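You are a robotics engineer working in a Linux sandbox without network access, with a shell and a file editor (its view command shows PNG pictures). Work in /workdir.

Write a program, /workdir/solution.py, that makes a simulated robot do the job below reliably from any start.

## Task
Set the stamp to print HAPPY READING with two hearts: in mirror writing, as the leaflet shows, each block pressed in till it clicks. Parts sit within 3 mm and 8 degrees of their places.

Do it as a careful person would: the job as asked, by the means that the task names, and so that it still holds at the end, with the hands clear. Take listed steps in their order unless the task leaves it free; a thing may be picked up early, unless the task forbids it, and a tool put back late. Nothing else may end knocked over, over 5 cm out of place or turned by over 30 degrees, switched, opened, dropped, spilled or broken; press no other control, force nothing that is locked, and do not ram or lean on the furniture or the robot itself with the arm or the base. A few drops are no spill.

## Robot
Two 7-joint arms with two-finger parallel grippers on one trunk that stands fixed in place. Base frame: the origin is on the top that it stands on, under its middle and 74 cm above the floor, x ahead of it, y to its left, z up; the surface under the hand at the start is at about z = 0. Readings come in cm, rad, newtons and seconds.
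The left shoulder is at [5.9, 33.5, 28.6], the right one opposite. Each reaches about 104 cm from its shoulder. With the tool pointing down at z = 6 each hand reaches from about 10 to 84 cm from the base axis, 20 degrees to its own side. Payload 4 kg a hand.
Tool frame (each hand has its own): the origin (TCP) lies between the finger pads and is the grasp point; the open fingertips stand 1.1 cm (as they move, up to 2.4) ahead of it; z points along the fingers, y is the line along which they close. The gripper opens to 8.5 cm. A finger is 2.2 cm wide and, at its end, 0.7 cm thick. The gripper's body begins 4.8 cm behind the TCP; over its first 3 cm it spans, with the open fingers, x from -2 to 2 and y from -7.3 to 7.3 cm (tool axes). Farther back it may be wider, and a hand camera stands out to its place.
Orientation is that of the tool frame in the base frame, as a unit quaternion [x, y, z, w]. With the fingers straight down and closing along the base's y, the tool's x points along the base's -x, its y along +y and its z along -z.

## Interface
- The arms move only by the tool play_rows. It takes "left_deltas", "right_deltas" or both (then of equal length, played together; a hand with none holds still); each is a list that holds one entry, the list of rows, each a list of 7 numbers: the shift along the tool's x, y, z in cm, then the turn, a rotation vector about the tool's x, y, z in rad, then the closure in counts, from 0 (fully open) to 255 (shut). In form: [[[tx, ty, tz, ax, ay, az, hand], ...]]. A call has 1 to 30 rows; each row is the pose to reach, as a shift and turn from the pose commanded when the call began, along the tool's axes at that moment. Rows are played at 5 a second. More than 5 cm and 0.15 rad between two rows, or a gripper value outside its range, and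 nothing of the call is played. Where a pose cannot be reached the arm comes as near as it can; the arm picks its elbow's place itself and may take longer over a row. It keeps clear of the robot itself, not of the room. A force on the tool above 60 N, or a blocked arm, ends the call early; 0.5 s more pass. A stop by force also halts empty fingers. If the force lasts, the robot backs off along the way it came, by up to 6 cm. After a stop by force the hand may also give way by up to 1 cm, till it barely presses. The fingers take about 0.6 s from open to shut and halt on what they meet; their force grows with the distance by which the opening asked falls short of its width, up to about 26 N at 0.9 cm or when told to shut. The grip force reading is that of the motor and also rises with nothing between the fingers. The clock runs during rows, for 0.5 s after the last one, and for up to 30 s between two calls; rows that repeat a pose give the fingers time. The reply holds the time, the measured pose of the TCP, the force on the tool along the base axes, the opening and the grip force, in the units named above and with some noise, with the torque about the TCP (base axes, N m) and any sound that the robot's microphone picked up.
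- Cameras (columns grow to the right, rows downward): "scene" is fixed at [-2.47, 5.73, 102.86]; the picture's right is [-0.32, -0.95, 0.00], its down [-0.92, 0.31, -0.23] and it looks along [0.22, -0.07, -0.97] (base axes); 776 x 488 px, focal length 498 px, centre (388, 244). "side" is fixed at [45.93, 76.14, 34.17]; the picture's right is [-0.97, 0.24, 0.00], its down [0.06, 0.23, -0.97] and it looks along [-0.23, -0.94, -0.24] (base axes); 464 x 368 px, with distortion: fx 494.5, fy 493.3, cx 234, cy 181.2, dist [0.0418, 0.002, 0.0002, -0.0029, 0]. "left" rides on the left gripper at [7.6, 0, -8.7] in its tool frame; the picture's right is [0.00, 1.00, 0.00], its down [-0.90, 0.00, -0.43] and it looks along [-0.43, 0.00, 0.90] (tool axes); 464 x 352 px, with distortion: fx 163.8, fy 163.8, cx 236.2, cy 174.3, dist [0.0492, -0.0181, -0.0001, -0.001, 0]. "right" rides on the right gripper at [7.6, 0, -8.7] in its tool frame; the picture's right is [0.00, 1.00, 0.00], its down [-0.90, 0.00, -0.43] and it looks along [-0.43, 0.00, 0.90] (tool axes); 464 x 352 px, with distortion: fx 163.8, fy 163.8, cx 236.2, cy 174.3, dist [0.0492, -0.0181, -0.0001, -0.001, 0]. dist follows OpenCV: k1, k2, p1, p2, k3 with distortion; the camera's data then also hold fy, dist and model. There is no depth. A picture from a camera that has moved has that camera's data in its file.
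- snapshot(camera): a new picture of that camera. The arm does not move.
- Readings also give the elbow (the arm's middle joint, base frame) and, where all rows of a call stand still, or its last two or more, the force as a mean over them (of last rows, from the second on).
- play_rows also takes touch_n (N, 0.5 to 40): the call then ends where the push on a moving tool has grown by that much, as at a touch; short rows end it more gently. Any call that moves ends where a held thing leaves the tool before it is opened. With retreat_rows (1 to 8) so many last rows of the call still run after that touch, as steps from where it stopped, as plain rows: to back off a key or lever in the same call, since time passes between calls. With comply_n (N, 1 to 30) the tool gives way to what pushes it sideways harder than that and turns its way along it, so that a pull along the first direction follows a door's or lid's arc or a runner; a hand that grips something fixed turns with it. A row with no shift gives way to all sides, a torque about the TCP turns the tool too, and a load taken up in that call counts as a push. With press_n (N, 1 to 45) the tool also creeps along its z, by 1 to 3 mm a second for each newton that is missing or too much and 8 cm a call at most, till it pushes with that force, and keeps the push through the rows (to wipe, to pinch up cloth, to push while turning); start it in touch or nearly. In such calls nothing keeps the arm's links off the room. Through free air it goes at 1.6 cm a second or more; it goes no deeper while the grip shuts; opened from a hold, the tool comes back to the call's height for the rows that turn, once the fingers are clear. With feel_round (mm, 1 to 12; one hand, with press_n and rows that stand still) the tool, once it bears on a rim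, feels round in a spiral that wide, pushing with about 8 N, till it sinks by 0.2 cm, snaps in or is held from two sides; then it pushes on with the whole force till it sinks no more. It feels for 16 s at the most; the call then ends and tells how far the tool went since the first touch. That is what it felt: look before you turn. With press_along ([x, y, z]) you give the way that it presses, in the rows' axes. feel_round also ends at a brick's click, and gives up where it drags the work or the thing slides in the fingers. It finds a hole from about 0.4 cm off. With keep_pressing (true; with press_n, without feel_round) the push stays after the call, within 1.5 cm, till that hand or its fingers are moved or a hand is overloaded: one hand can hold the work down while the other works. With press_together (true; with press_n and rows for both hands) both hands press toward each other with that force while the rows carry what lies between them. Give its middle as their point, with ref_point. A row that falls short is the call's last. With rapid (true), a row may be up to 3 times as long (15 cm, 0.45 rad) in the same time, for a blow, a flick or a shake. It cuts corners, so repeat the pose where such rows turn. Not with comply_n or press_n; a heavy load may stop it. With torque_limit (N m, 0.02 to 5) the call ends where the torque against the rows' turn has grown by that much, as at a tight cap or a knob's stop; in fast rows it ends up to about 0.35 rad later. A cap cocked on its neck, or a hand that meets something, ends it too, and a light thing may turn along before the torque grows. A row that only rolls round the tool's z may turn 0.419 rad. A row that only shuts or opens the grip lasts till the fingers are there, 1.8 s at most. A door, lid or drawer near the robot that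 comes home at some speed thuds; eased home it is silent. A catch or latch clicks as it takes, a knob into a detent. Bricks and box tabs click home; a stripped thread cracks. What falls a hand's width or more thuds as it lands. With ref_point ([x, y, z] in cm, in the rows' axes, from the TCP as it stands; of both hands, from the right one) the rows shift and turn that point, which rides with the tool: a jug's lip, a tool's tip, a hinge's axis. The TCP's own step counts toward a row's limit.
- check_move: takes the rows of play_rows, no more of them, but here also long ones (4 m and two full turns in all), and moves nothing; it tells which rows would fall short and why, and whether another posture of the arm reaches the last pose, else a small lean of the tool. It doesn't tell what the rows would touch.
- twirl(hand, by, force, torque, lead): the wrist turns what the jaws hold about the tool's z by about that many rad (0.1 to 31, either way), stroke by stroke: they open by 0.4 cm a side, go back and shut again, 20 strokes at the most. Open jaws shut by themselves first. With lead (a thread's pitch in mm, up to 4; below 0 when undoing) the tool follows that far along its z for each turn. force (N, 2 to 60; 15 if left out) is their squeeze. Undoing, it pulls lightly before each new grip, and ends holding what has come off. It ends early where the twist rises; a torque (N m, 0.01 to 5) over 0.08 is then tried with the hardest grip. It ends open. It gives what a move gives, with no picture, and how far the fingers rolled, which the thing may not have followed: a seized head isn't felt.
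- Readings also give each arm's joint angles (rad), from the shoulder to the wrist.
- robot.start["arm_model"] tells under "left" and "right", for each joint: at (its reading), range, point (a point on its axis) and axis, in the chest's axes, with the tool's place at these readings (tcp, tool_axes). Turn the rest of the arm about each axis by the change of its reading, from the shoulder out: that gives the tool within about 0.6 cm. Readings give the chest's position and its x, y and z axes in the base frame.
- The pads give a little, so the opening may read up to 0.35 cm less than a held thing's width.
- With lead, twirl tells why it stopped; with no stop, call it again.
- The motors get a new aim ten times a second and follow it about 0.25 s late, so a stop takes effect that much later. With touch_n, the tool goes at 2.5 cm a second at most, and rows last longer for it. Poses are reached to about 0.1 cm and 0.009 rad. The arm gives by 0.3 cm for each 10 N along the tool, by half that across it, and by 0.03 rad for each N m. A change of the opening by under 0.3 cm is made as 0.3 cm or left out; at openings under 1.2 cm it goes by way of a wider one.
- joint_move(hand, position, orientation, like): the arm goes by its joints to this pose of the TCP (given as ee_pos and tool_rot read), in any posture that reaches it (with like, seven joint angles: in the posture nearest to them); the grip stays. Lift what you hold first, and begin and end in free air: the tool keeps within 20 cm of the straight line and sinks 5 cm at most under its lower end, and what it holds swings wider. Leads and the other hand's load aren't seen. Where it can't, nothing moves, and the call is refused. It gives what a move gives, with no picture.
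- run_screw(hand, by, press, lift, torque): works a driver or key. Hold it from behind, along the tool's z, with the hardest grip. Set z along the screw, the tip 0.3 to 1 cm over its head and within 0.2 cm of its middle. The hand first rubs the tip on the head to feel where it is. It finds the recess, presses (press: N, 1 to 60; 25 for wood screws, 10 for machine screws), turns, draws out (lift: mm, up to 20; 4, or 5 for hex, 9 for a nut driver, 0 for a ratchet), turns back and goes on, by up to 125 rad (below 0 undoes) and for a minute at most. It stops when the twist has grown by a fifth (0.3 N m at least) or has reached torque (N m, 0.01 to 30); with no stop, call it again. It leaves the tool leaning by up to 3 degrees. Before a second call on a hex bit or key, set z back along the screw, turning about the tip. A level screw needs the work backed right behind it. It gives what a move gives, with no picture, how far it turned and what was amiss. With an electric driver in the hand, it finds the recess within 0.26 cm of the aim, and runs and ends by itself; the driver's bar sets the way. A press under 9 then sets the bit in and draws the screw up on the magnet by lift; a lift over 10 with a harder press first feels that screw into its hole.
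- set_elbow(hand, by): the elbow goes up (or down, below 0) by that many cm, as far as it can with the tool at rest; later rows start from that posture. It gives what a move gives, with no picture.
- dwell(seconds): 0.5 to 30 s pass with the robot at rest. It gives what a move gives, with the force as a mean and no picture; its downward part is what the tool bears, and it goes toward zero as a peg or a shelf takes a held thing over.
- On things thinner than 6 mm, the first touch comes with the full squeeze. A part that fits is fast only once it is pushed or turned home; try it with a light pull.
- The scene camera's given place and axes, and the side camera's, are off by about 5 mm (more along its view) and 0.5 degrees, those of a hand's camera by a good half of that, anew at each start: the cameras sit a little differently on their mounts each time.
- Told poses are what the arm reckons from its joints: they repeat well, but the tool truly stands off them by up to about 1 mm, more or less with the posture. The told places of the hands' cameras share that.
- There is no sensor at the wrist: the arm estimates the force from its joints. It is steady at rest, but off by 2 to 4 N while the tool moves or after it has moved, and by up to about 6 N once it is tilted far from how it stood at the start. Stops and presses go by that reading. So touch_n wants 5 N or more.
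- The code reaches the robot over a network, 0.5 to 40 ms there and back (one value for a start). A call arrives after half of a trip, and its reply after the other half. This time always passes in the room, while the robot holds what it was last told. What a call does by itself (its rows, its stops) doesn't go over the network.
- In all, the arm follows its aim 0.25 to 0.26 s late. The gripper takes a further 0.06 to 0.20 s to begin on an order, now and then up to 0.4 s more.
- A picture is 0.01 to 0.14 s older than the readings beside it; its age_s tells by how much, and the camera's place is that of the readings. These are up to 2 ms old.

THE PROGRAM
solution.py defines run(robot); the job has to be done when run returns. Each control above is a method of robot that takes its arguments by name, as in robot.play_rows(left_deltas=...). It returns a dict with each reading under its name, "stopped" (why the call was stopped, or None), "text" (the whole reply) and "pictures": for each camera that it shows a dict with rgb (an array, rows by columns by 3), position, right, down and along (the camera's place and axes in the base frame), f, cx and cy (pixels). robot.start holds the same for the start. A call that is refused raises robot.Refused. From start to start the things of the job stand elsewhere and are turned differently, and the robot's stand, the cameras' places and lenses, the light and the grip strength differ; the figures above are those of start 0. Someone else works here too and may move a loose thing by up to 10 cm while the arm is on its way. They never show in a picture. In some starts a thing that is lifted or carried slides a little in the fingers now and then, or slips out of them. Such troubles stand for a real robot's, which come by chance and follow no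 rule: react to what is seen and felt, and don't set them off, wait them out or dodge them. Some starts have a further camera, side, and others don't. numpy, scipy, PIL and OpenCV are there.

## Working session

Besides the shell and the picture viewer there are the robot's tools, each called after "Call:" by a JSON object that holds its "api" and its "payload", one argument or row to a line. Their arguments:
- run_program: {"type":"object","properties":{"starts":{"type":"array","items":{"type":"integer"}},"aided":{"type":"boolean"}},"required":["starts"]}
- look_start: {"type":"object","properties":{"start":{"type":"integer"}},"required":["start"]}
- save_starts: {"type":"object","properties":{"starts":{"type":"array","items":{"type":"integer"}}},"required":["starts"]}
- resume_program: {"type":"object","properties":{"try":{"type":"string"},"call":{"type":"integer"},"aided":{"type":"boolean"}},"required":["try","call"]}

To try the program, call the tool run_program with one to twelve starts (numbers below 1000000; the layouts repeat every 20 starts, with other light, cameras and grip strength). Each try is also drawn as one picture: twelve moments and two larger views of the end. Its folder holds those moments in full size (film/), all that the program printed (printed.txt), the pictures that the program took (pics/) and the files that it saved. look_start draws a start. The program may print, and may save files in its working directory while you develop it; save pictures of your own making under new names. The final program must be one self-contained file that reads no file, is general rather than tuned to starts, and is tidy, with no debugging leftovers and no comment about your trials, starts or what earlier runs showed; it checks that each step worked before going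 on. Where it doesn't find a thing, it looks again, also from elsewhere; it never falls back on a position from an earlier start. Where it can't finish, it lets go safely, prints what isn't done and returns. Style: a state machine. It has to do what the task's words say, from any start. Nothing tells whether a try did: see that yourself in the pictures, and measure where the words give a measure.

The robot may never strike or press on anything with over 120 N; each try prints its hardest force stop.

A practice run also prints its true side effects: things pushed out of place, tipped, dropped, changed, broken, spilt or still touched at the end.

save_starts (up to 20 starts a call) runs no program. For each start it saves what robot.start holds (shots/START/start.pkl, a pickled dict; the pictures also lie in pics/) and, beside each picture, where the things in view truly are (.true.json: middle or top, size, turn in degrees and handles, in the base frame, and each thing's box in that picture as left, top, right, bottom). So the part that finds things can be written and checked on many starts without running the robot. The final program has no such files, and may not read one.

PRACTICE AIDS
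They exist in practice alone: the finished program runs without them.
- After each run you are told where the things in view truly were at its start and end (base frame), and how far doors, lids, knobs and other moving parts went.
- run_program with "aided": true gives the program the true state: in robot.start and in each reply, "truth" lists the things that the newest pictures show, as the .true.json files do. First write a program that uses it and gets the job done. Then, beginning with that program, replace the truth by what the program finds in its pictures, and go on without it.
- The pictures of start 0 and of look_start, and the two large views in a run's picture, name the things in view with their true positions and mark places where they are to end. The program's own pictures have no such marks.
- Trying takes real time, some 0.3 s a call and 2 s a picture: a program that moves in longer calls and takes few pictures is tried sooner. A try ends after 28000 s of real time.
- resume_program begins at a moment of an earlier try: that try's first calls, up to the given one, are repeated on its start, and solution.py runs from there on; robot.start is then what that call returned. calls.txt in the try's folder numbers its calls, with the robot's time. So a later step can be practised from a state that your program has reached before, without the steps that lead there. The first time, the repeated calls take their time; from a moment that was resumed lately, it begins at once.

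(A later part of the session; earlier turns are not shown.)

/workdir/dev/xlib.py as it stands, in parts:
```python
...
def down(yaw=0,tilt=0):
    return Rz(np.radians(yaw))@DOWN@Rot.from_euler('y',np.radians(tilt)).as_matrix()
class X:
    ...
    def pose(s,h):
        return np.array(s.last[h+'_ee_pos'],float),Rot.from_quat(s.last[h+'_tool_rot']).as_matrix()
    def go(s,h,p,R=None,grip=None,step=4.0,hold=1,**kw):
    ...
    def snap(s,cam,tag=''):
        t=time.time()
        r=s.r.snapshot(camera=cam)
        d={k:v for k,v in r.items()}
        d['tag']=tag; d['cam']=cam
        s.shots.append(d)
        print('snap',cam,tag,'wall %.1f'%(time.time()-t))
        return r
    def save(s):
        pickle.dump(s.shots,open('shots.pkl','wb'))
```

```bash
cd /workdir; ls runs/003_start3 runs/003_start3/pics runs/003_start3/film; head -c 600 runs/003_start3/printed.txt; cat runs/003_start3/calls.txt | cut -c1-250; python3 -c "
import pickle,cv2,numpy as np
S=pickle.load(open('runs/003_start3/shots.pkl','rb'))
ims=[]
for s in S[:7]:
    ims.append(cv2.resize(s['pictures'][s['cam']]['rgb'][:,:,::-1],None,fx=1.7,fy=1.7,interpolation=cv2.INTER_CUBIC))
cv2.imwrite('dev/a.png',np.vstack([np.hstack(ims[:2]),np.hstack(ims[2:4])]))
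cv2.imwrite('dev/b.png',np.vstack([np.hstack(ims[4:6]),np.hstack([ims[6],ims[6]*0])]))
print(S[0]['truth'][:2])
"
```

```text
runs/003_start3:
calls.txt
film
film.png
pics
printed.txt
shots.pkl
solution.py

runs/003_start3/film:
00_0s.png
01_8s.png
02_8s.png
03_13s.png
04_13s.png
05_20s.png
06_20s.png
07_25s.png
08_25s.png
09_26s.png
10_26s.png
11_26s.png

runs/003_start3/pics:
000_left.json
000_left.png
000_right.json
000_right.png
000_scene.json
000_scene.png
000_side.json
000_side.png
003_right.json
003_right.png
006_right.json
006_right.png
010_right.json
010_right.png
013_right.json
013_right.png
016_right.json
016_right.png
020_right.json
020_right.png
022_right.json
022_right.png
023_scene.json
023_scene.png
024_side.json
024_side.png
/workdir/runs/003_start3 ['Refused', 'start']
go left [35. 35. 25.] err [0.07 0.01 0.  ] [-0.    -0.002 -0.   ] stop None F [1.0, 0.4, 0.0] w 8.5 0.1 clk 2.2 wall 1.2 []
clock: 2.2
left_ee_pos: [35.07, 35.01, 25.0]
left_tool_rot: [0.0, 1.0, 0.0, 0.001]
left_ft_force: [1.0, 0.4, 0.0]
left_ft_torque: [0.03, 0.03, -0.02]
left_width: 8.5
left_finger_force: 0.1
left_joint angles: [-1.14, 0.131, -1.157, 2.0, 0.134, 1.091, 3.063]
left_elbow: [7.19, 37.89, 70.4]
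right_ee_pos: [41.12, -20.6, 27.88]
right_tool_rot: [0.0, 1.0, 0.0, 0.0]
right_ft_force: [0.1, 0.0, 0.2]
right_ft_torque: [0.0, 0.0, -0.04]
r1 2.2 s play_rows
2 4.9 s play_rows
3 4.9 s snapshot
4 8.0 s play_rows
5 8.1 s snapshot
6 11.2 s play_rows
7 13.3 s play_rows
8 13.3 s snapshot
9 14.8 s play_rows
10 16.6 s play_rows
11 16.6 s snapshot
12 19.7 s play_rows
13 19.8 s snapshot
14 22.9 s play_rows
15 24.8 s play_rows
16 24.8 s snapshot
17 26.0 s play_rows
18 26.0 s snapshot
19 26.0 s snapshot
20 26.1 s snapshot
[{'name': 'stamp mount', 'centre': [29.5, 4.5, 2.1], 'size': [18.4, 10.4, 2.6], 'yaw': -90.0, 'tilt': 0, 'foot_top_z': [0.8, 3.4]}, {'name': 'stamp block', 'centre': [42.1, -16.2, 2.1], 'size': [2.1, 2.3, 2.5], 'yaw': -51.0, 'tilt': 0, 'foot_top_z': [0.8, 3.3]}]
```

View /workdir/dev/a.png

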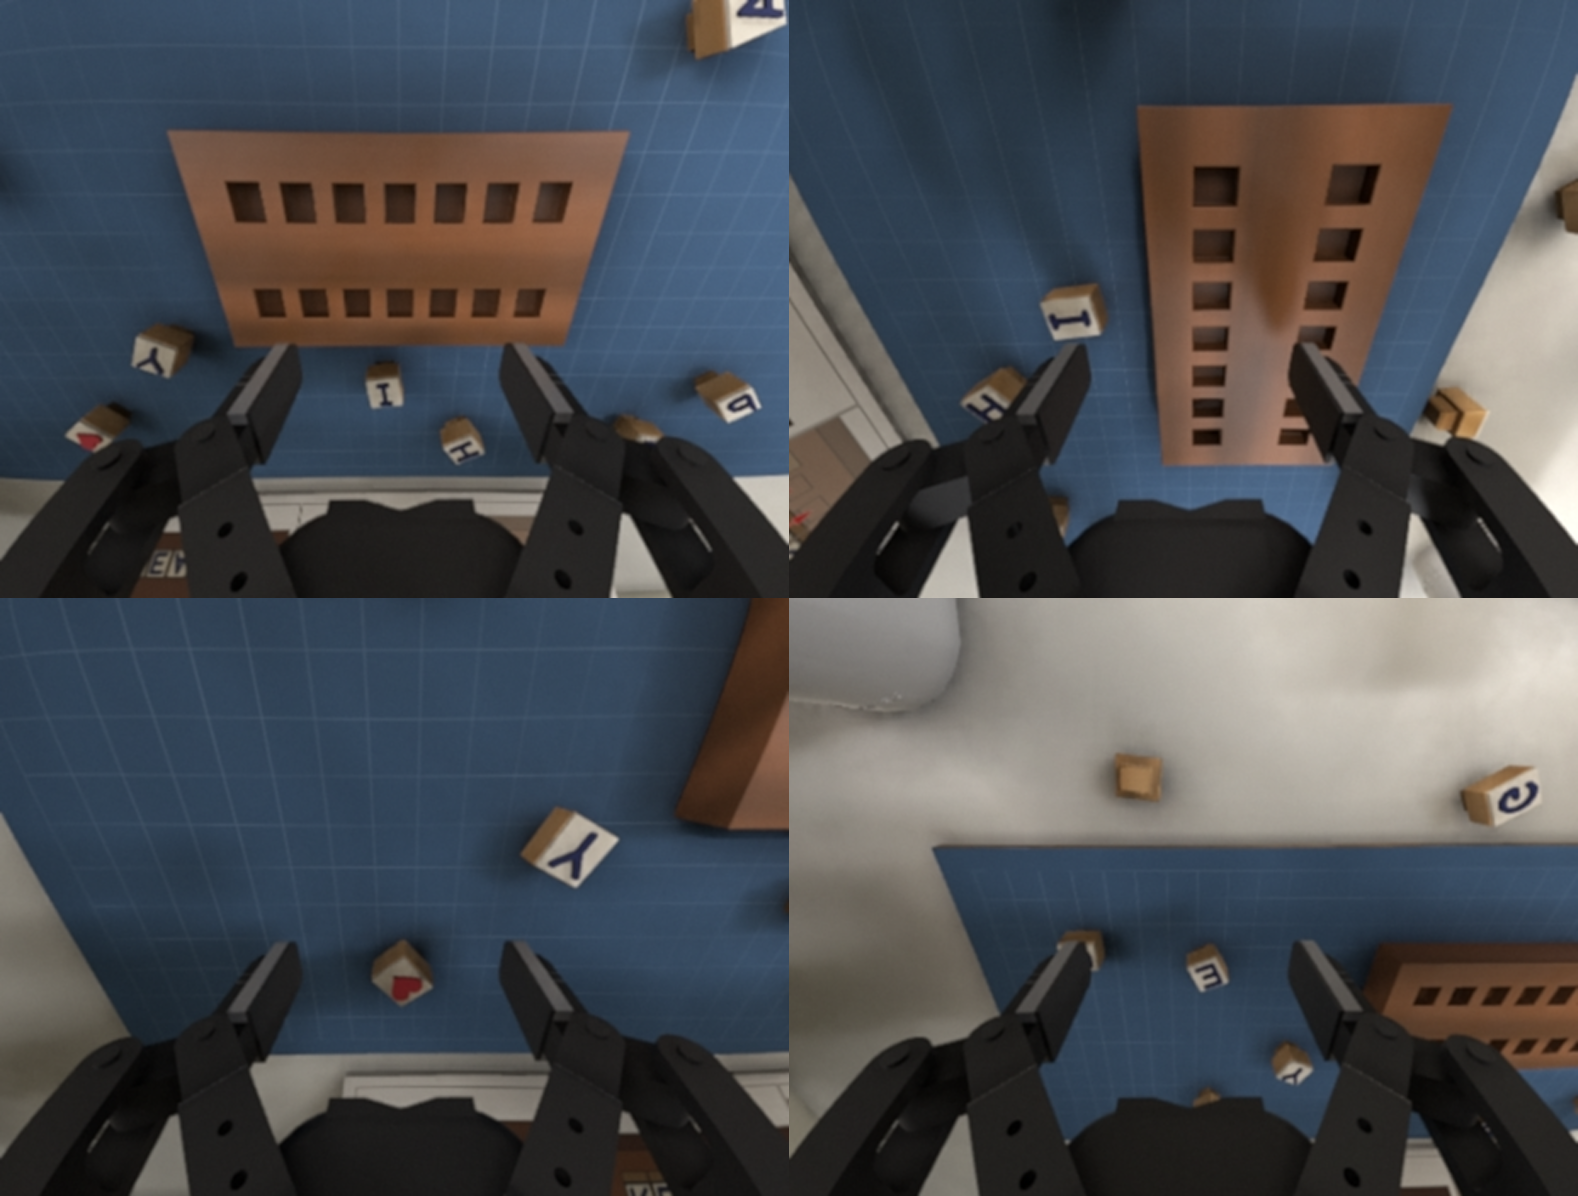

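View /workdir/dev/b.png

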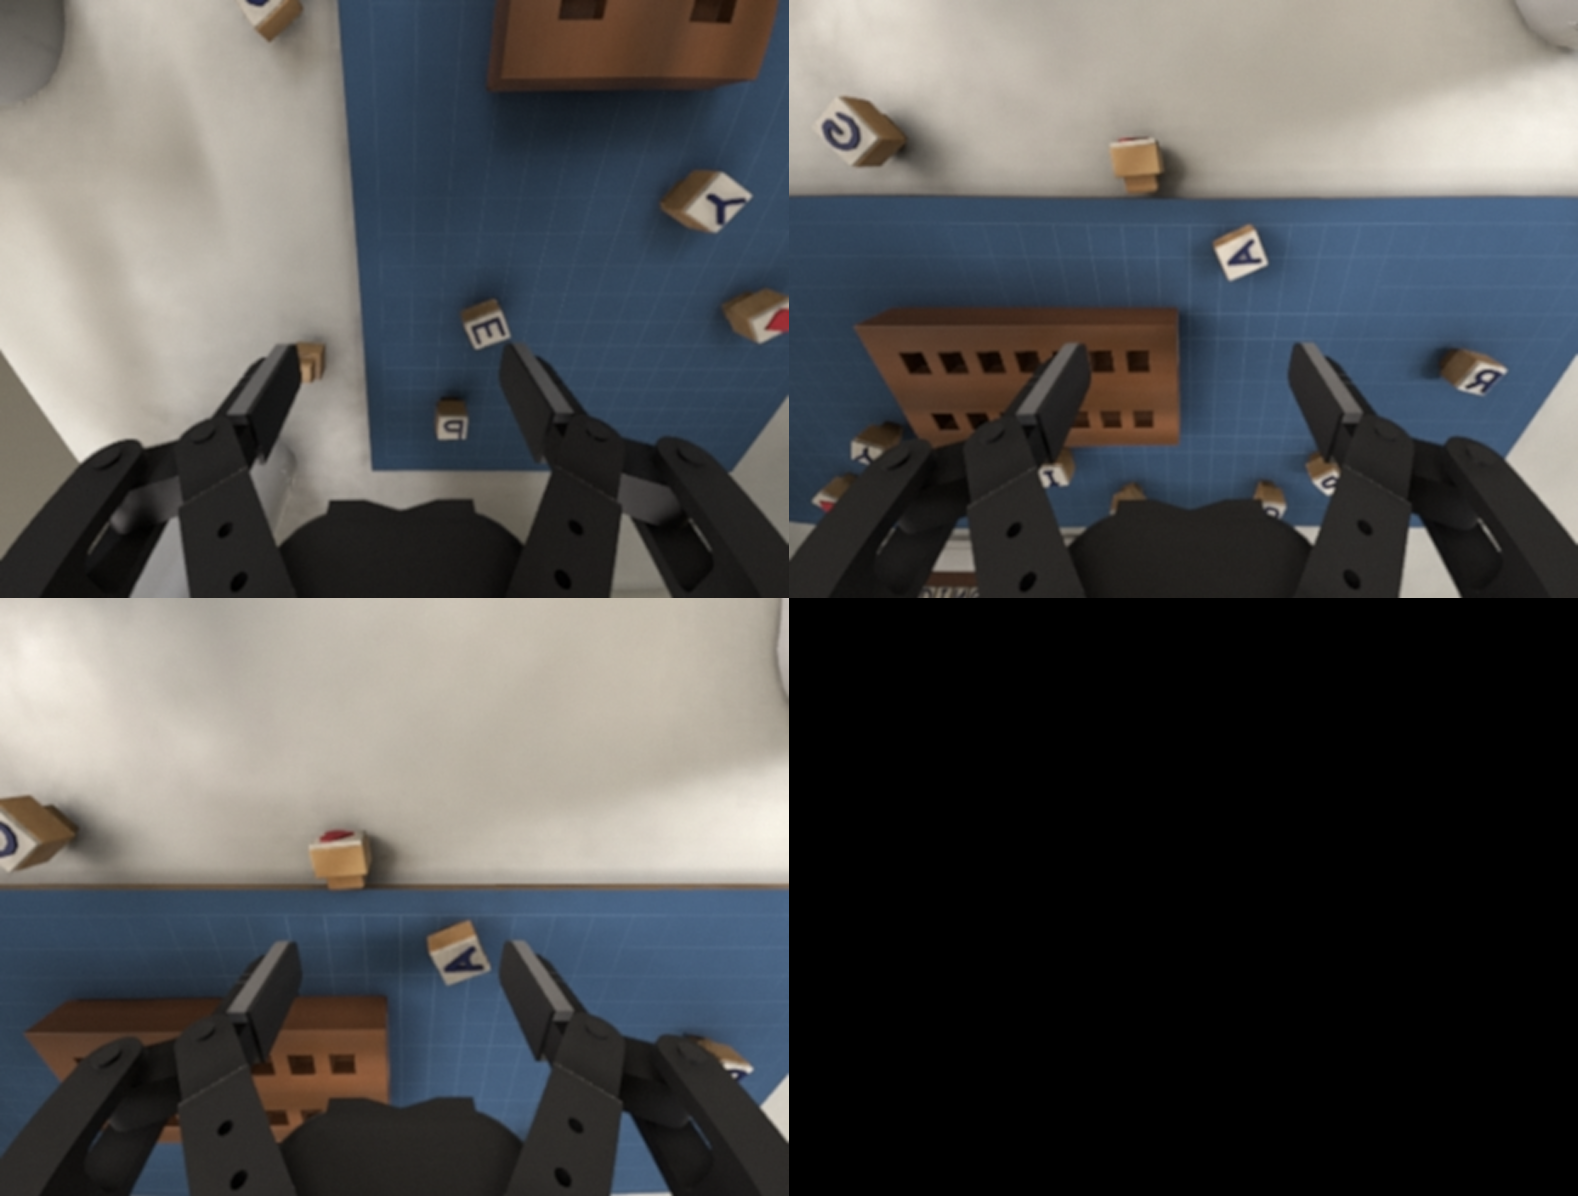

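View /workdir/runs/003_start3/film.png

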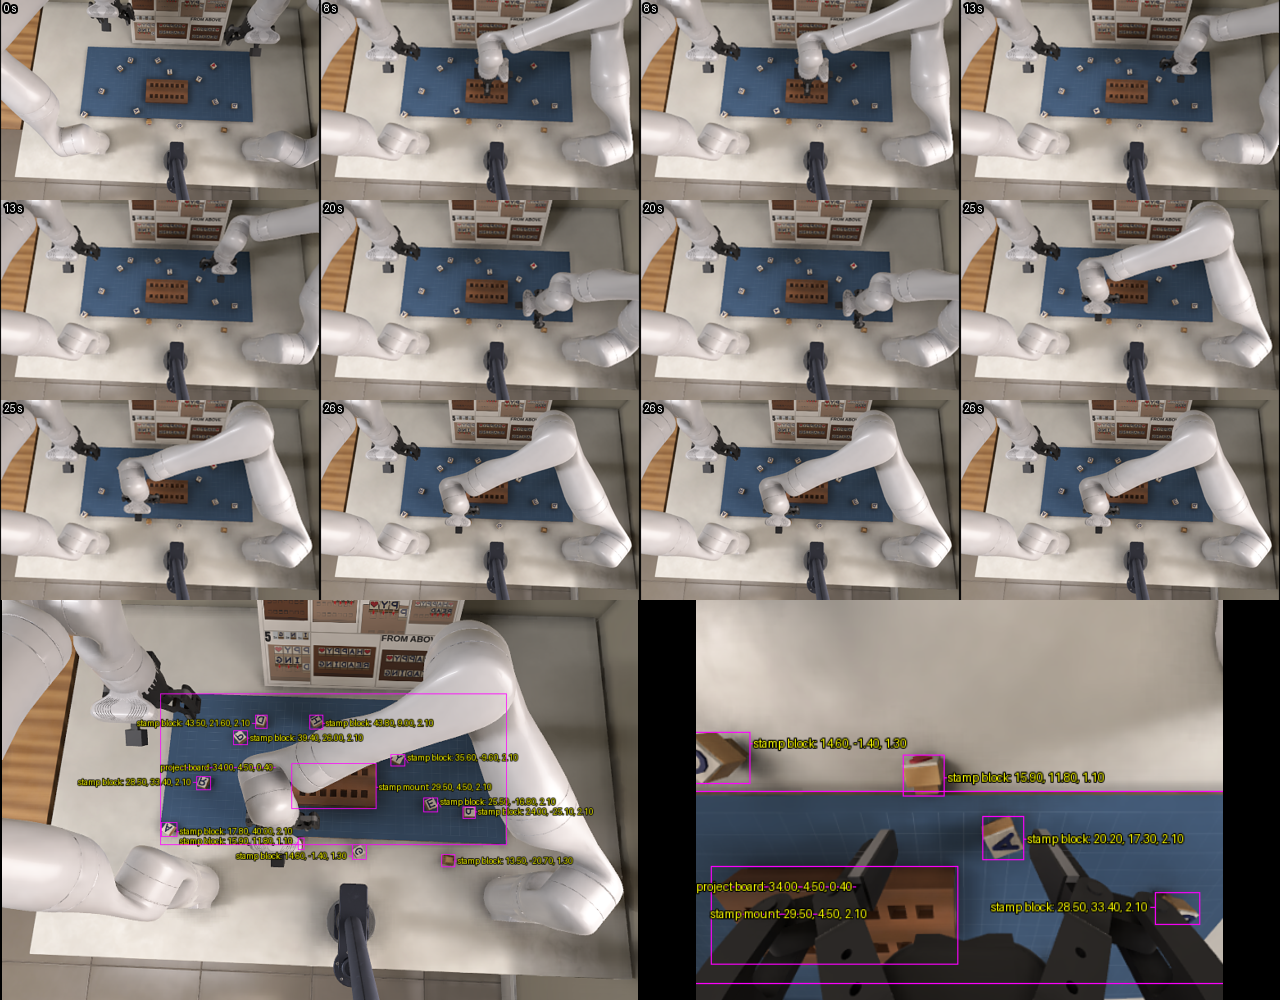

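```bash
cd /workdir; cat > solution.py <<'EOF'
import sys; sys.path.insert(0,'/workdir/dev')
from xlib import *
def run(robot):
    x=X(robot)
    def chk(h,p,R):
        p0,R0=x.cmd[h]
        d=R0.T@(np.array(p)-p0); w=Rot.from_matrix(R0.T@R).as_rotvec()
        t=time.time()
        r=robot.check_move(**{h+'_deltas':[[[*map(float,d),*map(float,w),0]]]})
        print('CHK',h,p,'%.2f'%(time.time()-t),{k:v for k,v in r.items()})
    chk('right',[17,-20.7,8],down())
    chk('right',[30,-20.7,8],down())
    chk('right',[8,3.3,4],down())
    chk('right',[8,3.3,4],down(90))
    chk('right',[8,3.3,4],down(180))
    chk('right',[30,-10,8],down(-170))
    chk('right',[30,-10,8],down(170))
    chk('right',[30,-10,-3],down())
    chk('right',[48,24,26],down())
    x.go('left',[35,40,25],down())
    # I block at 38.5,3.5 yaw -83
    x.go('right',[38.5,3.5,10],down(-83+180+0),grip=150)
    print(x.last['text'])
    x.snap('right','I above')
    x.go('right',[38.5,3.5,10],down(7),grip=150)
    x.go('right',[38.5,3.5,4.5],step=2)
    x.snap('right','I around')
    x.go('right',[38.5,3.5,4.5],grip=255)
    x.snap('right','I held')
    x.go('right',[38.5,3.5,10])
    x.snap('right','I lifted')
    x.go('right',[31.8,4.5,8.6],down(0))
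    x.snap('right','I hover'); x.snap('side')
    r=x.go('right',[31.8,4.5,5.5],step=0.25,touch_n=8); print(r['text']); print([k for k in r])
    print([t for t in r.get('truth',[])])
    x.snap('right','I touch')
    r=robot.play_rows(right_deltas=[[[0,0,0,0,0,0,255]]*8],press_n=20); print(r['text'])
    r=x.snap('right','I pressed'); print(r['truth'])
    r=robot.play_rows(right_deltas=[[[0,0,0,0,0,0,255]]*8],press_n=35); print(r['text'])
    r=x.snap('right','I pressed'); print(r['truth'])
    x.last=robot.play_rows(right_deltas=[[[0,0,0,0,0,0,160]]*2]); print(x.last['text'])
    x.cmd['right']=x.pose('right'); x.grip['right']=160
    x.go('right',x.cmd['right'][0]+[0,0,4])
    r=x.snap('right','after'); print(r['truth'])
    t=time.time()
    r=robot.joint_move(hand='right',position=[30,-10,15],orientation=list(Rot.from_matrix(down(170)).as_quat())); print(r['text'],time.time()-t)
    x.save()
EOF
```

```text
(no output)
```

Call:
{"api": "run_program", "payload": {
  "starts": [3],
  "aided": true
}}

```text
start 3: the program ran to its end; ended at 30 s after 32 calls; force stops 0; side effects: none; picture: runs/004_start3/film.png
truly, at the start (base frame, cm): stamp mount middle [29.5, 4.5, 2.1], turned -90.0 degrees; stamp block middle [42.1, -16.2, 2.1], turned -51.0 degrees; stamp block middle [43.8, 9.0, 2.1], turned -147.0 degrees; stamp block middle [20.2, 17.3, 2.1], turned -154.0 degrees; stamp block middle [39.4, 26.0, 2.1], turned 132.0 degrees; stamp block middle [24.0, -25.1, 2.1], turned 0.0 degrees; stamp block middle [35.6, -9.6, 2.1], turned -118.0 degrees; stamp block middle [15.9, 11.8, 1.1], turned -174.0 degrees; stamp block middle [28.5, 33.4, 2.1], turned 74.0 degrees; stamp block middle [25.5, -16.8, 2.1], turned 115.0 degrees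; stamp block middle [17.8, 40.0, 2.1], turned 60.0 degrees; stamp block middle [43.5, 21.6, 2.1], turned -102.0 degrees; stamp block middle [38.5, 3.5, 2.1], turned -83.0 degrees; stamp block middle [13.5, -20.7, 1.3], turned 174.0 degrees; stamp block middle [14.6, -1.4, 1.3], turned 33.0 degrees; greeting stamp leaflet middle [62.8, 0.6, 13.3], turned -90.0 degrees
truly, at the end (base frame, cm): stamp mount middle [26.2, -10.7, 2.1], turned -124.0 degrees; stamp block middle [42.1, -16.2, 2.1], turned -51.0 degrees; stamp block middle [43.8, 9.0, 2.1], turned -147.0 degrees; stamp block middle [20.2, 17.3, 2.1], turned -154.0 degrees; stamp block middle [39.4, 26.0, 2.1], turned 132.0 degrees; stamp block middle [24.0, -25.1, 2.1], turned 0.0 degrees; stamp block middle [35.6, -9.6, 2.1], turned -118.0 degrees; stamp block middle [15.9, 11.8, 1.1], turned -174.0 degrees; stamp block middle [28.5, 33.4, 2.1], turned 74.0 degrees; stamp block middle [23.2, -21.2, 2.1], turned 146.0 degrees; stamp block middle [17.8, 40.0, 2.1], turned 60.0 degrees; stamp block middle [43.5, 21.6, 2.1], turned -102.0 degrees; stamp block middle [28.2, -12.3, 4.2], turned -125.0 degrees; stamp block middle [13.5, -20.7, 1.3], turned 174.0 degrees; stamp block middle [14.6, -1.4, 1.3], turned 33.0 degrees; project board middle [34.0, 4.5, 0.4], turned -90.0 degrees
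9.0, 2.1], 'size': [2.1, 2.3, 2.5], 'yaw': -147.0, 'tilt': 0, 'foot_top_z': [0.8, 3.3]}, {'name': 'stamp block', 'centre': [20.2, 17.3, 2.1], 'size': [2.1, 2.3, 2.5], 'yaw': -154.0, 'tilt': 0, 'foot_top_z': [0.8, 3.3]}, {'name': 'stamp block', 'centre': [39.4, 26.0, 2.1], 'size': [2.1, 2.3, 2.5], 'yaw': 132.0, 'tilt': 0, 'foot_top_z': [0.8, 3.3]}, {'name': 'stamp block', 'centre': [24.0, -25.1, 2.1], 'size': [2.1, 2.3, 2.5], 'yaw': 0.0, 'tilt': 0, 'foot_top_z': [0.8, 3.3]}, {'name': 'stamp block', 'centre': [35.6, -9.6, 2.1], 'size': [2.1, 2.3, 2.5], 'yaw': -118.0, 'tilt': 0, 'foot_top_z': [0.8, 3.3]}, {'name': 'stamp block', 'centre': [15.9, 11.8, 1.1], 'size': [2.1, 2.3, 2.5], 'yaw': -174.0, 'tilt': 90, 'foot_top_z': [0.0, 2.1]}, {'name': 'stamp block', 'centre': [28.5, 33.4, 2.1], 'size': [2.1, 2.3, 2.5], 'yaw': 74.0, 'tilt': 0, 'foot_top_z': [0.8, 3.3]}, {'name': 'stamp block', 'centre': [25.5, -16.8, 2.1], 'size': [2.1, 2.3, 2.5], 'yaw': 115.0, 'tilt': 0, 'foot_top_z': [0.8, 3.3]}, {'name': 'stamp block', 'centre': [17.8, 40.0, 2.1], 'size': [2.1, 2.3, 2.5], 'yaw': 60.0, 'tilt': 0, 'foot_top_z': [0.8, 3.3]}, {'name': 'stamp block', 'centre': [43.5, 21.6, 2.1], 'size': [2.1, 2.3, 2.5], 'yaw': -102.0, 'tilt': 0, 'foot_top_z': [0.8, 3.3]}, {'name': 'stamp block', 'centre': [32.3, 4.5, 4.2], 'size': [2.1, 2.3, 2.5], 'yaw': -90.0, 'tilt': 20, 'foot_top_z': [2.6, 5.8]}, {'name': 'stamp block', 'centre': [13.5, -20.7, 1.3], 'size': [2.1, 2.3, 2.5], 'yaw': 174.0, 'tilt': 180, 'foot_top_z': [0.0, 2.5]}, {'name': 'stamp block', 'centre': [14.6, -1.4, 1.3], 'size': [2.1, 2.3, 2.5], 'yaw': 33.0, 'tilt': 0, 'foot_top_z': [0.0, 2.5]}, {'name': 'project board', 'centre': [34.0, 4.5, 0.4], 'size': [76.0, 33.0, 0.8], 'yaw': -90.0, 'tilt': 0, 'foot_top_z': [0.0, 0.8]}]
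clock: 30.1
left_ee_pos: [35.07, 40.01, 25.06]
left_tool_rot: [0.0, 1.0, 0.0, 0.0]
left_ft_force: [0.2, -1.0, 0.1]
left_ft_torque: [0.03, -0.05, -0.1]
left_width: 8.5
left_finger_force: 0.0
left_joint angles: [-1.391, 0.258, -1.363, 1.979, 0.279, 1.124, 3.053]
left_elbow: [6.79, 43.19, 69.4]
right_ee_pos: [30.01, -9.97, 15.04]
right_tool_rot: [0.996, -0.086, -0.002, -0.001]
right_ft_force: [-0.2, 0.8, -2.3]
right_ft_torque: [-0.22, -0.18, -0.01]
right_width: 3.2
right_finger_force: 0.3
right_joint angles: [1.175, 0.304, 0.52, 2.119, -0.22, 0.773, -0.688]
right_elbow: [11.5, -21.39, 68.61]
chest position: [-0.0, 0.01, 28.6]
chest axes: [[1.0, 0.0, 0.0], [0.0, 1.0, 0.0], [0.0, 0.0, 1.0]] 6.328388929367065
```

```bash
cd /workdir; d=$(ls -d runs/*|tail -1); grep -v '^left\|^chest' $d/printed.txt | cut -c1-1300 | sed "s/{'name': 'stamp //g; s/'size': \[2.1, 2.3, 2.5\], //g"
```

```text
CHK right [17, -20.7, 8] 0.23 {'stopped': None, 'text': 'right hand would fall short: row 1 (row 1: joint 4 at its end (1 is at the shoulder); short by 5.0 cm and 0.0 rad; no clear posture reaches the last pose from here; it does with the tool turned by [-0.262, 0.0, 0.0] rad about the base axes)', 'right hand would fall short': 'row 1 (row 1: joint 4 at its end (1 is at the shoulder); short by 5.0 cm and 0.0 rad; no clear posture reaches the last pose from here; it does with the tool turned by [-0.262, 0.0, 0.0] rad about the base axes)', 'truth': [mount', 'centre': [29.5, 4.5, 2.1], 'size': [18.4, 10.4, 2.6], 'yaw': -90.0, 'tilt': 0, 'foot_top_z': [0.8, 3.4]}, block', 'centre': [42.1, -16.2, 2.1], 'yaw': -51.0, 'tilt': 0, 'foot_top_z': [0.8, 3.3]}, block', 'centre': [43.8, 9.0, 2.1], 'yaw': -147.0, 'tilt': 0, 'foot_top_z': [0.8, 3.3]}, block', 'centre': [20.2, 17.3, 2.1], 'yaw': -154.0, 'tilt':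 0, 'foot_top_z': [0.8, 3.3]}, block', 'centre': [39.4, 26.0, 2.1], 'yaw': 132.0, 'tilt': 0, 'foot_top_z': [0.8, 3.3]}, block', 'centre': [24.0, -25.1, 2.1], 'yaw': 0.0, 
CHK right [30, -20.7, 8] 0.06 {'stopped': None, 'text': 'every row is in reach', 'every row is in reach': '', 'truth': [mount', 'centre': [29.5, 4.5, 2.1], 'size': [18.4, 10.4, 2.6], 'yaw': -90.0, 'tilt': 0, 'foot_top_z': [0.8, 3.4]}, block', 'centre': [42.1, -16.2, 2.1], 'yaw': -51.0, 'tilt': 0, 'foot_top_z': [0.8, 3.3]}, block', 'centre': [43.8, 9.0, 2.1], 'yaw': -147.0, 'tilt': 0, 'foot_top_z': [0.8, 3.3]}, block', 'centre': [20.2, 17.3, 2.1], 'yaw': -154.0, 'tilt': 0, 'foot_top_z': [0.8, 3.3]}, block', 'centre': [39.4, 26.0, 2.1], 'yaw': 132.0, 'tilt': 0, 'foot_top_z': [0.8, 3.3]}, block', 'centre': [24.0, -25.1, 2.1], 'yaw': 0.0, 'tilt': 0, 'foot_top_z': [0.8, 3.3]}, block', 'centre': [35.6, -9.6, 2.1], 'yaw': -118.0, 'tilt': 0, 'foot_top_z': [0.8, 3.3]}, block', 'centre': [15.9, 11.8, 1.1], 'yaw': -174.0, 'tilt': 90, 'foot_top_z': [0.0, 2.1]}, block', 'centre': [28.5, 33.4, 2.1], 'yaw': 74.0, 'tilt': 0, 'foot_top_z': [0.8, 3.3]}, {'name
CHK right [8, 3.3, 4] 0.22 {'stopped': None, 'text': "right hand would fall short: row 1 (row 1: the arm would meet the robot's body; short by 3.0 cm and 0.0 rad; another posture of the arm reaches the last pose)", 'right hand would fall short': "row 1 (row 1: the arm would meet the robot's body; short by 3.0 cm and 0.0 rad; another posture of the arm reaches the last pose)", 'truth': [mount', 'centre': [29.5, 4.5, 2.1], 'size': [18.4, 10.4, 2.6], 'yaw': -90.0, 'tilt': 0, 'foot_top_z': [0.8, 3.4]}, block', 'centre': [42.1, -16.2, 2.1], 'yaw': -51.0, 'tilt': 0, 'foot_top_z': [0.8, 3.3]}, block', 'centre': [43.8, 9.0, 2.1], 'yaw': -147.0, 'tilt': 0, 'foot_top_z': [0.8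, 3.3]}, block', 'centre': [20.2, 17.3, 2.1], 'yaw': -154.0, 'tilt': 0, 'foot_top_z': [0.8, 3.3]}, block', 'centre': [39.4, 26.0, 2.1], 'yaw': 132.0, 'tilt': 0, 'foot_top_z': [0.8, 3.3]}, block', 'centre': [24.0, -25.1, 2.1], 'yaw': 0.0, 'tilt': 0, 'foot_top_z': [0.8, 3.3]}, block', 'centre': [35.6, -9.6, 2.1], 'yaw': -118.0, 'tilt': 0, 'foot_top_z': [0.8, 3.3]}
CHK right [8, 3.3, 4] 0.24 {'stopped': None, 'text': "right hand would fall short: row 1 (row 1: the arm would meet the robot's body; short by 3.4 cm and 0.105 rad; no clear posture reaches the last pose from here; it does with the tool turned by [0.0, 0.524, 0.0] rad about the base axes)", 'right hand would fall short': "row 1 (row 1: the arm would meet the robot's body; short by 3.4 cm and 0.105 rad; no clear posture reaches the last pose from here; it does with the tool turned by [0.0, 0.524, 0.0] rad about the base axes)", 'truth': [mount', 'centre': [29.5, 4.5, 2.1], 'size': [18.4, 10.4, 2.6], 'yaw': -90.0, 'tilt': 0, 'foot_top_z': [0.8, 3.4]}, block', 'centre': [42.1, -16.2, 2.1], 'yaw': -51.0, 'tilt': 0, 'foot_top_z': [0.8, 3.3]}, block', 'centre': [43.8, 9.0, 2.1], 'yaw': -147.0, 'tilt': 0, 'foot_top_z': [0.8, 3.3]}, block', 'centre': [20.2, 17.3, 2.1], 'yaw': -154.0, 'tilt': 0, 'foot_top_z': [0.8, 3.3]}, block', 'centre': [39.4, 26.0, 2.1], 'yaw': 132.0, 'tilt': 0, 'foot_top_z': [0.8, 3.3]}, block', 'centre': [24.0, -25.1, 2.1], 'yaw': 0.0, 'tilt': 0, 'f
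CHK right [8, 3.3, 4] 0.29 {'stopped': None, 'text': 'right hand would fall short: row 1 (row 1: joint 6, 7 at its end (1 is at the shoulder); short by 5.1 cm and 0.349 rad; another posture of the arm reaches the last pose)', 'right hand would fall short': 'row 1 (row 1: joint 6, 7 at its end (1 is at the shoulder); short by 5.1 cm and 0.349 rad; another posture of the arm reaches the last pose)', 'truth': [mount', 'centre': [29.5, 4.5, 2.1], 'size': [18.4, 10.4, 2.6], 'yaw': -90.0, 'tilt': 0, 'foot_top_z': [0.8, 3.4]}, block', 'centre': [42.1, -16.2, 2.1], 'yaw': -51.0, 'tilt': 0, 'foot_top_z': [0.8, 3.3]}, block', 'centre': [43.8, 9.0, 2.1], 'yaw': -147.0, 'tilt': 0, 'foot_top_z': [0.8, 3.3]}, block', 'centre': [20.2, 17.3, 2.1], 'yaw': -154.0, 'tilt': 0, 'foot_top_z': [0.8, 3.3]}, block', 'centre': [39.4, 26.0, 2.1], 'yaw': 132.0, 'tilt': 0, 'foot_top_z': [0.8, 3.3]}, block', 'centre': [24.0, -25.1, 2.1], 'yaw': 0.0, 'tilt': 0, 'foot_top_z': [0.8, 3.3]}, block', 'centre': [35.6, -9.6, 2.1], 'yaw': -118.0, 'tilt': 0, 'fo
CHK right [30, -10, 8] 0.08 {'stopped': None, 'text': 'every row is in reach', 'every row is in reach': '', 'truth': [mount', 'centre': [29.5, 4.5, 2.1], 'size': [18.4, 10.4, 2.6], 'yaw': -90.0, 'tilt': 0, 'foot_top_z': [0.8, 3.4]}, block', 'centre': [42.1, -16.2, 2.1], 'yaw': -51.0, 'tilt': 0, 'foot_top_z': [0.8, 3.3]}, block', 'centre': [43.8, 9.0, 2.1], 'yaw': -147.0, 'tilt': 0, 'foot_top_z': [0.8, 3.3]}, block', 'centre': [20.2, 17.3, 2.1], 'yaw': -154.0, 'tilt': 0, 'foot_top_z': [0.8, 3.3]}, block', 'centre': [39.4, 26.0, 2.1], 'yaw': 132.0, 'tilt': 0, 'foot_top_z': [0.8, 3.3]}, block', 'centre': [24.0, -25.1, 2.1], 'yaw': 0.0, 'tilt': 0, 'foot_top_z': [0.8, 3.3]}, block', 'centre': [35.6, -9.6, 2.1], 'yaw': -118.0, 'tilt': 0, 'foot_top_z': [0.8,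 3.3]}, block', 'centre': [15.9, 11.8, 1.1], 'yaw': -174.0, 'tilt': 90, 'foot_top_z': [0.0, 2.1]}, block', 'centre': [28.5, 33.4, 2.1], 'yaw': 74.0, 'tilt': 0, 'foot_top_z': [0.8, 3.3]}, {'name':
CHK right [30, -10, 8] 0.24 {'stopped': None, 'text': 'right hand would fall short: row 1 (row 1: joint 6, 7 at its end (1 is at the shoulder); short by 7.7 cm and 0.908 rad; another posture of the arm reaches the last pose)', 'right hand would fall short': 'row 1 (row 1: joint 6, 7 at its end (1 is at the shoulder); short by 7.7 cm and 0.908 rad; another posture of the arm reaches the last pose)', 'truth': [mount', 'centre': [29.5, 4.5, 2.1], 'size': [18.4, 10.4, 2.6], 'yaw': -90.0, 'tilt': 0, 'foot_top_z': [0.8, 3.4]}, block', 'centre': [42.1, -16.2, 2.1], 'yaw': -51.0, 'tilt': 0, 'foot_top_z': [0.8, 3.3]}, block', 'centre': [43.8, 9.0, 2.1], 'yaw': -147.0, 'tilt': 0, 'foot_top_z': [0.8, 3.3]}, block', 'centre': [20.2, 17.3, 2.1], 'yaw': -154.0, 'tilt': 0, 'foot_top_z': [0.8, 3.3]}, block', 'centre': [39.4, 26.0, 2.1], 'yaw': 132.0, 'tilt': 0, 'foot_top_z': [0.8, 3.3]}, block', 'centre': [24.0, -25.1, 2.1], 'yaw': 0.0, 'tilt': 0, 'foot_top_z': [0.8, 3.3]}, block', 'centre': [35.6, -9.6, 2.1], 'yaw': -118.0, 'tilt': 0, 'f
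CHK right [30, -10, -3] 0.07 {'stopped': None, 'text': 'every row is in reach', 'every row is in reach': '', 'truth': [mount', 'centre': [29.5, 4.5, 2.1], 'size': [18.4, 10.4, 2.6], 'yaw': -90.0, 'tilt': 0, 'foot_top_z': [0.8, 3.4]}, block', 'centre': [42.1, -16.2, 2.1], 'yaw': -51.0, 'tilt': 0, 'foot_top_z': [0.8, 3.3]}, block', 'centre': [43.8, 9.0, 2.1], 'yaw': -147.0, 'tilt': 0, 'foot_top_z': [0.8, 3.3]}, block', 'centre': [20.2, 17.3, 2.1], 'yaw': -154.0, 'tilt': 0, 'foot_top_z': [0.8, 3.3]}, block', 'centre': [39.4, 26.0, 2.1], 'yaw': 132.0, 'tilt': 0, 'foot_top_z': [0.8, 3.3]}, block', 'centre': [24.0, -25.1, 2.1], 'yaw': 0.0, 'tilt': 0, 'foot_top_z': [0.8, 3.3]}, block', 'centre': [35.6, -9.6, 2.1], 'yaw': -118.0, 'tilt': 0, 'foot_top_z': [0.8, 3.3]}, block', 'centre': [15.9, 11.8, 1.1], 'yaw': -174.0, 'tilt': 90, 'foot_top_z': [0.0, 2.1]}, block', 'centre': [28.5, 33.4, 2.1], 'yaw': 74.0, 'tilt': 0, 'foot_top_z': [0.8, 3.3]}, {'name'
CHK right [48, 24, 26] 0.22 {'stopped': None, 'text': 'right hand would fall short: row 1 (row 1: the arm would meet the other arm; short by 9.2 cm and 0.0 rad; no clear posture reaches the last pose from here; it does with the tool turned by [0.524, 0.0, 0.0] rad about the base axes)', 'right hand would fall short': 'row 1 (row 1: the arm would meet the other arm; short by 9.2 cm and 0.0 rad; no clear posture reaches the last pose from here; it does with the tool turned by [0.524, 0.0, 0.0] rad about the base axes)', 'truth': [mount', 'centre': [29.5, 4.5, 2.1], 'size': [18.4, 10.4, 2.6], 'yaw': -90.0, 'tilt': 0, 'foot_top_z': [0.8, 3.4]}, block', 'centre': [42.1, -16.2, 2.1], 'yaw': -51.0, 'tilt': 0, 'foot_top_z': [0.8, 3.3]}, block', 'centre': [43.8, 9.0, 2.1], 'yaw': -147.0, 'tilt': 0, 'foot_top_z': [0.8, 3.3]}, block', 'centre':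 [20.2, 17.3, 2.1], 'yaw': -154.0, 'tilt': 0, 'foot_top_z': [0.8, 3.3]}, block', 'centre': [39.4, 26.0, 2.1], 'yaw': 132.0, 'tilt': 0, 'foot_top_z': [0.8, 3.3]}, block', 'centre': [24.0, -25.1, 2.1], 'yaw': 0.0, 'tilt': 0, 'foot_top_z
go left [35. 40. 25.] err [0.06 0.02 0.05] [-0.002 -0.     0.002] stop None F [-0.2, -0.9, 0.1] w 8.5 0.1 clk 2.5 wall 1.2 []
go right [38.5  3.5 10. ] err [-0.06  0.04  0.02] [-0.0002  0.0028 -0.0018] stop None F [-0.4, 0.2, -1.6] w 3.55 0.2 clk 5.9 wall 2.0 []
clock: 5.9
right_ee_pos: [38.44, 3.54, 10.02]
right_tool_rot: [0.748, -0.663, -0.001, 0.001]
right_ft_force: [-0.4, 0.2, -1.6]
right_ft_torque: [-0.09, -0.08, 0.11]
right_width: 3.55
right_finger_force: 0.2
right_joint angles: [0.178, 1.232, -1.496, 1.621, 1.232, 1.484, 3.061]
right_elbow: [45.09, -27.1, 43.11]
right joints allow a turn about the tool's z of: [6.283, 0.0]
snap right I above wall 0.5
go right [38.5  3.5 10. ] err [-0.04  0.02  0.02] [-0.0039 -0.0022  0.0039] stop None F [0.1, -0.5, -0.8] w 3.55 0.1 clk 9.1 wall 1.8 []
go right [38.5  3.5  4.5] err [-0.05  0.01 -0.01] [-0.0039 -0.0022  0.0059] stop None F [0.2, 1.3, -1.5] w 3.55 0.0 clk 10.4 wall 0.8 []
snap right I around wall 0.4
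go right [38.5  3.5  4.5] err [-0.05  0.01 -0.01] [-0.0039 -0.0022 -0.0041] stop None F [0.6, 1.8, -1.5] w 2.11 28.9 clk 11.7 wall 1.1 []
snap right I held wall 0.5
go right [38.5  3.5 10. ] err [-0.05  0.02  0.07] [-0.004  -0.0002 -0.0041] stop None F [0.9, -0.1, -1.8] w 2.11 28.5 clk 12.9 wall 1.2 []
snap right I lifted wall 0.4
go right [31.8  4.5  8.6] err [-0.05  0.01  0.05] [0.    0.002 0.   ] stop None F [-0.2, 0.8, 1.2] w 2.11 29.0 clk 14.1 wall 1.2 []
snap right I hover wall 0.4
snap side  wall 0.4
go right [31.8  4.5  5.5] err [-0.09 -0.03  1.57] [0.    0.    0.002] stop stopped in row 10 (right hand): the force on the tool changed by as much as was asked; the commanded pose now lies on the row's line, as far along as the tool got F [-2.1, 1.3, 0.9] w 2.11 28.9 clk 16.6 wall 2.6 []
clock: 16.6
right_ee_pos: [31.71, 4.47, 7.07]
right_tool_rot: [-0.001, 1.0, 0.0, 0.0]
right_ft_force: [-2.1, 1.3, 0.9]
right_ft_torque: [-0.28, -0.23, 0.31]
right_width: 2.11
right_finger_force: 28.9
right_joint angles: [0.3, 1.054, -1.218, 1.775, 1.093, 1.166, 1.26]
right_elbow: [40.9, -23.19, 49.89]
right joints allow a turn about the tool's z of: [6.283, -1.92]
stopped in row 10 (right hand): the force on the tool changed by as much as was asked; the commanded pose now lies on the row's line, as far along as the tool got
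['stopped', 'text', 'clock', 'left_ee_pos', 'left_tool_rot', 'left_ft_force', 'left_ft_torque', 'left_width', 'left_finger_force', 'left_joint angles', 'left_elbow', 'right_ee_pos', 'right_tool_rot', 'right_ft_force', 'right_ft_torque', 'right_width', 'right_finger_force', 'right_joint angles', 'right_elbow', "right joints allow a turn about the tool's z of", 'chest position', 'chest axes', 'stopped in row 10 (right hand)', 'truth', 'pictures']
[mount', 'centre': [29.5, 4.5, 2.1], 'size': [18.4, 10.4, 2.6], 'yaw': -90.0, 'tilt': 0, 'foot_top_z': [0.8, 3.4]}, block', 'centre': [42.1, -16.2, 2.1], 'yaw': -51.0, 'tilt': 0, 'foot_top_z': [0.8, 3.3]}, block', 'centre': [43.8, 9.0, 2.1], 'yaw': -147.0, 'tilt': 0, 'foot_top_z': [0.8, 3.3]}, block', 'centre': [20.2, 17.3, 2.1], 'yaw': -154.0, 'tilt': 0, 'foot_top_z': [0.8, 3.3]}, block', 'centre': [39.4, 26.0, 2.1], 'yaw': 132.0, 'tilt': 0, 'foot_top_z': [0.8, 3.3]}, block', 'centre': [24.0, -25.1, 2.1], 'yaw': 0.0, 'tilt': 0, 'foot_top_z': [0.8, 3.3]}, block', 'centre': [35.6, -9.6, 2.1], 'yaw': -118.0, 'tilt': 0, 'foot_top_z': [0.8, 3.3]}, block', 'centre': [15.9, 11.8, 1.1], 'yaw': -174.0, 'tilt': 90, 'foot_top_z': [0.0, 2.1]}, block', 'centre': [28.5, 33.4, 2.1], 'yaw': 74.0, 'tilt': 0, 'foot_top_z': [0.8, 3.3]}, block', 'centre': [25.5, -16.8, 2.1], 'yaw': 115.0, 'tilt': 0, 'foot_top_z': [0.8, 3
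snap right I touch wall 0.4
clock: 18.7
right_ee_pos: [31.87, 4.58, 6.96]
right_tool_rot: [-0.001, 1.0, 0.002, 0.001]
right_ft_force: [-2.0, -1.6, 19.1]
right_mean force: [-2.3, -2.46, 17.38]
right_ft_torque: [-0.44, -0.23, 0.35]
right_width: 2.11
right_finger_force: 28.3
right_joint angles: [0.302, 1.054, -1.215, 1.773, 1.096, 1.161, 1.262]
right_elbow: [40.9, -23.1, 49.89]
right joints allow a turn about the tool's z of: [6.283, -1.92]
snap right I pressed wall 0.5
[mount', 'centre': [29.5, 4.5, 2.1], 'size': [18.4, 10.4, 2.6], 'yaw': -90.0, 'tilt': 0, 'foot_top_z': [0.8, 3.4]}, block', 'centre': [42.1, -16.2, 2.1], 'yaw': -51.0, 'tilt': 0, 'foot_top_z': [0.8, 3.3]}, block', 'centre': [43.8, 9.0, 2.1], 'yaw': -147.0, 'tilt': 0, 'foot_top_z': [0.8, 3.3]}, block', 'centre': [20.2, 17.3, 2.1], 'yaw': -154.0, 'tilt': 0, 'foot_top_z': [0.8, 3.3]}, block', 'centre': [39.4, 26.0, 2.1], 'yaw': 132.0, 'tilt': 0, 'foot_top_z': [0.8, 3.3]}, block', 'centre': [24.0, -25.1, 2.1], 'yaw': 0.0, 'tilt': 0, 'foot_top_z': [0.8, 3.3]}, block', 'centre': [35.6, -9.6, 2.1], 'yaw': -118.0, 'tilt': 0, 'foot_top_z': [0.8, 3.3]}, block', 'centre': [15.9, 11.8, 1.1], 'yaw': -174.0, 'tilt': 90, 'foot_top_z': [0.0, 2.1]}, block', 'centre': [28.5, 33.4, 2.1], 'yaw': 74.0, 'tilt': 0, 'foot_top_z': [0.8, 3.3]}, block', 'centre': [25.5, -16.8, 2.1], 'yaw': 115.0, 'tilt': 0, 'foot_top_z': [0.8, 3
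clock: 20.9
right_ee_pos: [32.06, 4.53, 5.79]
right_tool_rot: [0.001, 1.0, 0.0, 0.002]
right_ft_force: [-0.1, -7.4, 34.5]
right_mean force: [-0.2, -5.5, 28.41]
right_ft_torque: [-0.06, 0.16, 0.01]
right_width: 2.07
right_finger_force: 28.5
right_joint angles: [0.309, 1.07, -1.192, 1.777, 1.115, 1.143, 1.253]
right_elbow: [41.2, -22.79, 49.3]
right joints allow a turn about the tool's z of: [6.109, -1.92]
snap right I pressed wall 0.4
[mount', 'centre': [29.5, 4.5, 2.1], 'size': [18.4, 10.4, 2.6], 'yaw': -90.0, 'tilt': 0, 'foot_top_z': [0.8, 3.4]}, block', 'centre': [42.1, -16.2, 2.1], 'yaw': -51.0, 'tilt': 0, 'foot_top_z': [0.8, 3.3]}, block', 'centre': [43.8, 9.0, 2.1], 'yaw': -147.0, 'tilt': 0, 'foot_top_z': [0.8, 3.3]}, block', 'centre': [20.2, 17.3, 2.1], 'yaw': -154.0, 'tilt': 0, 'foot_top_z': [0.8, 3.3]}, block', 'centre': [39.4, 26.0, 2.1], 'yaw': 132.0, 'tilt': 0, 'foot_top_z': [0.8, 3.3]}, block', 'centre': [24.0, -25.1, 2.1], 'yaw': 0.0, 'tilt': 0, 'foot_top_z': [0.8, 3.3]}, block', 'centre': [35.6, -9.6, 2.1], 'yaw': -118.0, 'tilt': 0, 'foot_top_z': [0.8, 3.3]}, block', 'centre': [15.9, 11.8, 1.1], 'yaw': -174.0, 'tilt': 90, 'foot_top_z': [0.0, 2.1]}, block', 'centre': [28.5, 33.4, 2.1], 'yaw': 74.0, 'tilt': 0, 'foot_top_z': [0.8, 3.3]}, block', 'centre': [25.5, -16.8, 2.1], 'yaw': 115.0, 'tilt': 0, 'foot_top_z': [0.8, 3
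clock: 22.6
right_ee_pos: [32.07, 4.51, 5.79]
right_tool_rot: [0.001, 1.0, 0.0, 0.002]
right_ft_force: [-1.1, 0.4, 0.4]
right_mean force: [-0.99, 0.44, 0.7]
right_ft_torque: [-0.04, -0.18, 0.09]
right_width: 3.2
right_finger_force: 0.0
right_joint angles: [0.309, 1.068, -1.189, 1.777, 1.112, 1.14, 1.255]
right_elbow: [41.09, -22.8, 49.42]
right joints allow a turn about the tool's z of: [6.283, -1.92]
go right [32.07  4.51  9.79] err [-0.29 -0.04 -1.57] [0. 0. 0.] stop None F [-1.1, 0.1, -0.2] w 3.2 0.0 clk 23.7 wall 0.7 []
snap right after wall 0.4
[mount', 'centre': [29.5, 4.5, 2.1], 'size': [18.4, 10.4, 2.6], 'yaw': -90.0, 'tilt': 0, 'foot_top_z': [0.8, 3.4]}, block', 'centre': [42.1, -16.2, 2.1], 'yaw': -51.0, 'tilt': 0, 'foot_top_z': [0.8, 3.3]}, block', 'centre': [43.8, 9.0, 2.1], 'yaw': -147.0, 'tilt': 0, 'foot_top_z': [0.8, 3.3]}, block', 'centre': [20.2, 17.3, 2.1], 'yaw': -154.0, 'tilt': 0, 'foot_top_z': [0.8, 3.3]}, block', 'centre': [39.4, 26.0, 2.1], 'yaw': 132.0, 'tilt': 0, 'foot_top_z': [0.8, 3.3]}, block', 'centre': [24.0, -25.1, 2.1], 'yaw': 0.0, 'tilt': 0, 'foot_top_z': [0.8, 3.3]}, block', 'centre': [35.6, -9.6, 2.1], 'yaw': -118.0, 'tilt': 0, 'foot_top_z': [0.8, 3.3]}, block', 'centre': [15.9, 11.8, 1.1], 'yaw': -174.0, 'tilt': 90, 'foot_top_z': [0.0, 2.1]}, block', 'centre': [28.5, 33.4, 2.1], 'yaw': 74.0, 'tilt': 0, 'foot_top_z': [0.8, 3.3]}, block', 'centre': [25.5, -16.8, 2.1], 'yaw': 115.0, 'tilt': 0, 'foot_top_z': [0.8, 3
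clock: 30.1
right_ee_pos: [30.01, -9.97, 15.04]
right_tool_rot: [0.996, -0.086, -0.002, -0.001]
right_ft_force: [-0.2, 0.8, -2.3]
right_ft_torque: [-0.22, -0.18, -0.01]
right_width: 3.2
right_finger_force: 0.3
right_joint angles: [1.175, 0.304, 0.52, 2.119, -0.22, 0.773, -0.688]
right_elbow: [11.5, -21.39, 68.61]
```

```bash
cd /workdir; cat > dev/mont.py <<'EOF'
import pickle,cv2,numpy as np,sys
def mont(ims,cols,out):
    h=max(i.shape[0] for i in ims); w=max(i.shape[1] for i in ims)
    ims=[np.pad(i,((0,h-i.shape[0]),(0,w-i.shape[1]),(0,0))) for i in ims]
    while len(ims)%cols: ims.append(ims[0]*0)
    cv2.imwrite(out,np.vstack([np.hstack(ims[k:k+cols]) for k in range(0,len(ims),cols)]))
if __name__=='__main__':
    S=pickle.load(open(sys.argv[1]+'/shots.pkl','rb'))
    x0,y0,x1,y1,z,cols=eval(sys.argv[2])
    idx=eval(sys.argv[3]) if len(sys.argv)>3 else range(len(S))
    ims=[]
    for i in idx:
        s=S[i]
        im=cv2.resize(s['pictures'][s['cam']]['rgb'][y0:y1,x0:x1,::-1],None,fx=z,fy=z,interpolation=cv2.INTER_CUBIC)
        cv2.putText(im,f"{i} {s['tag']}",(3,14),0,.5,(0,255,255),1); ims.append(im)
    mont(ims,cols,'/workdir/dev/a.png')
EOF
python3 dev/mont.py runs/004_start3 "176,130,296,250,3.2,4" "[0,1,2,3,4,6,7,8,9]"
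```

```text
(no output)
```

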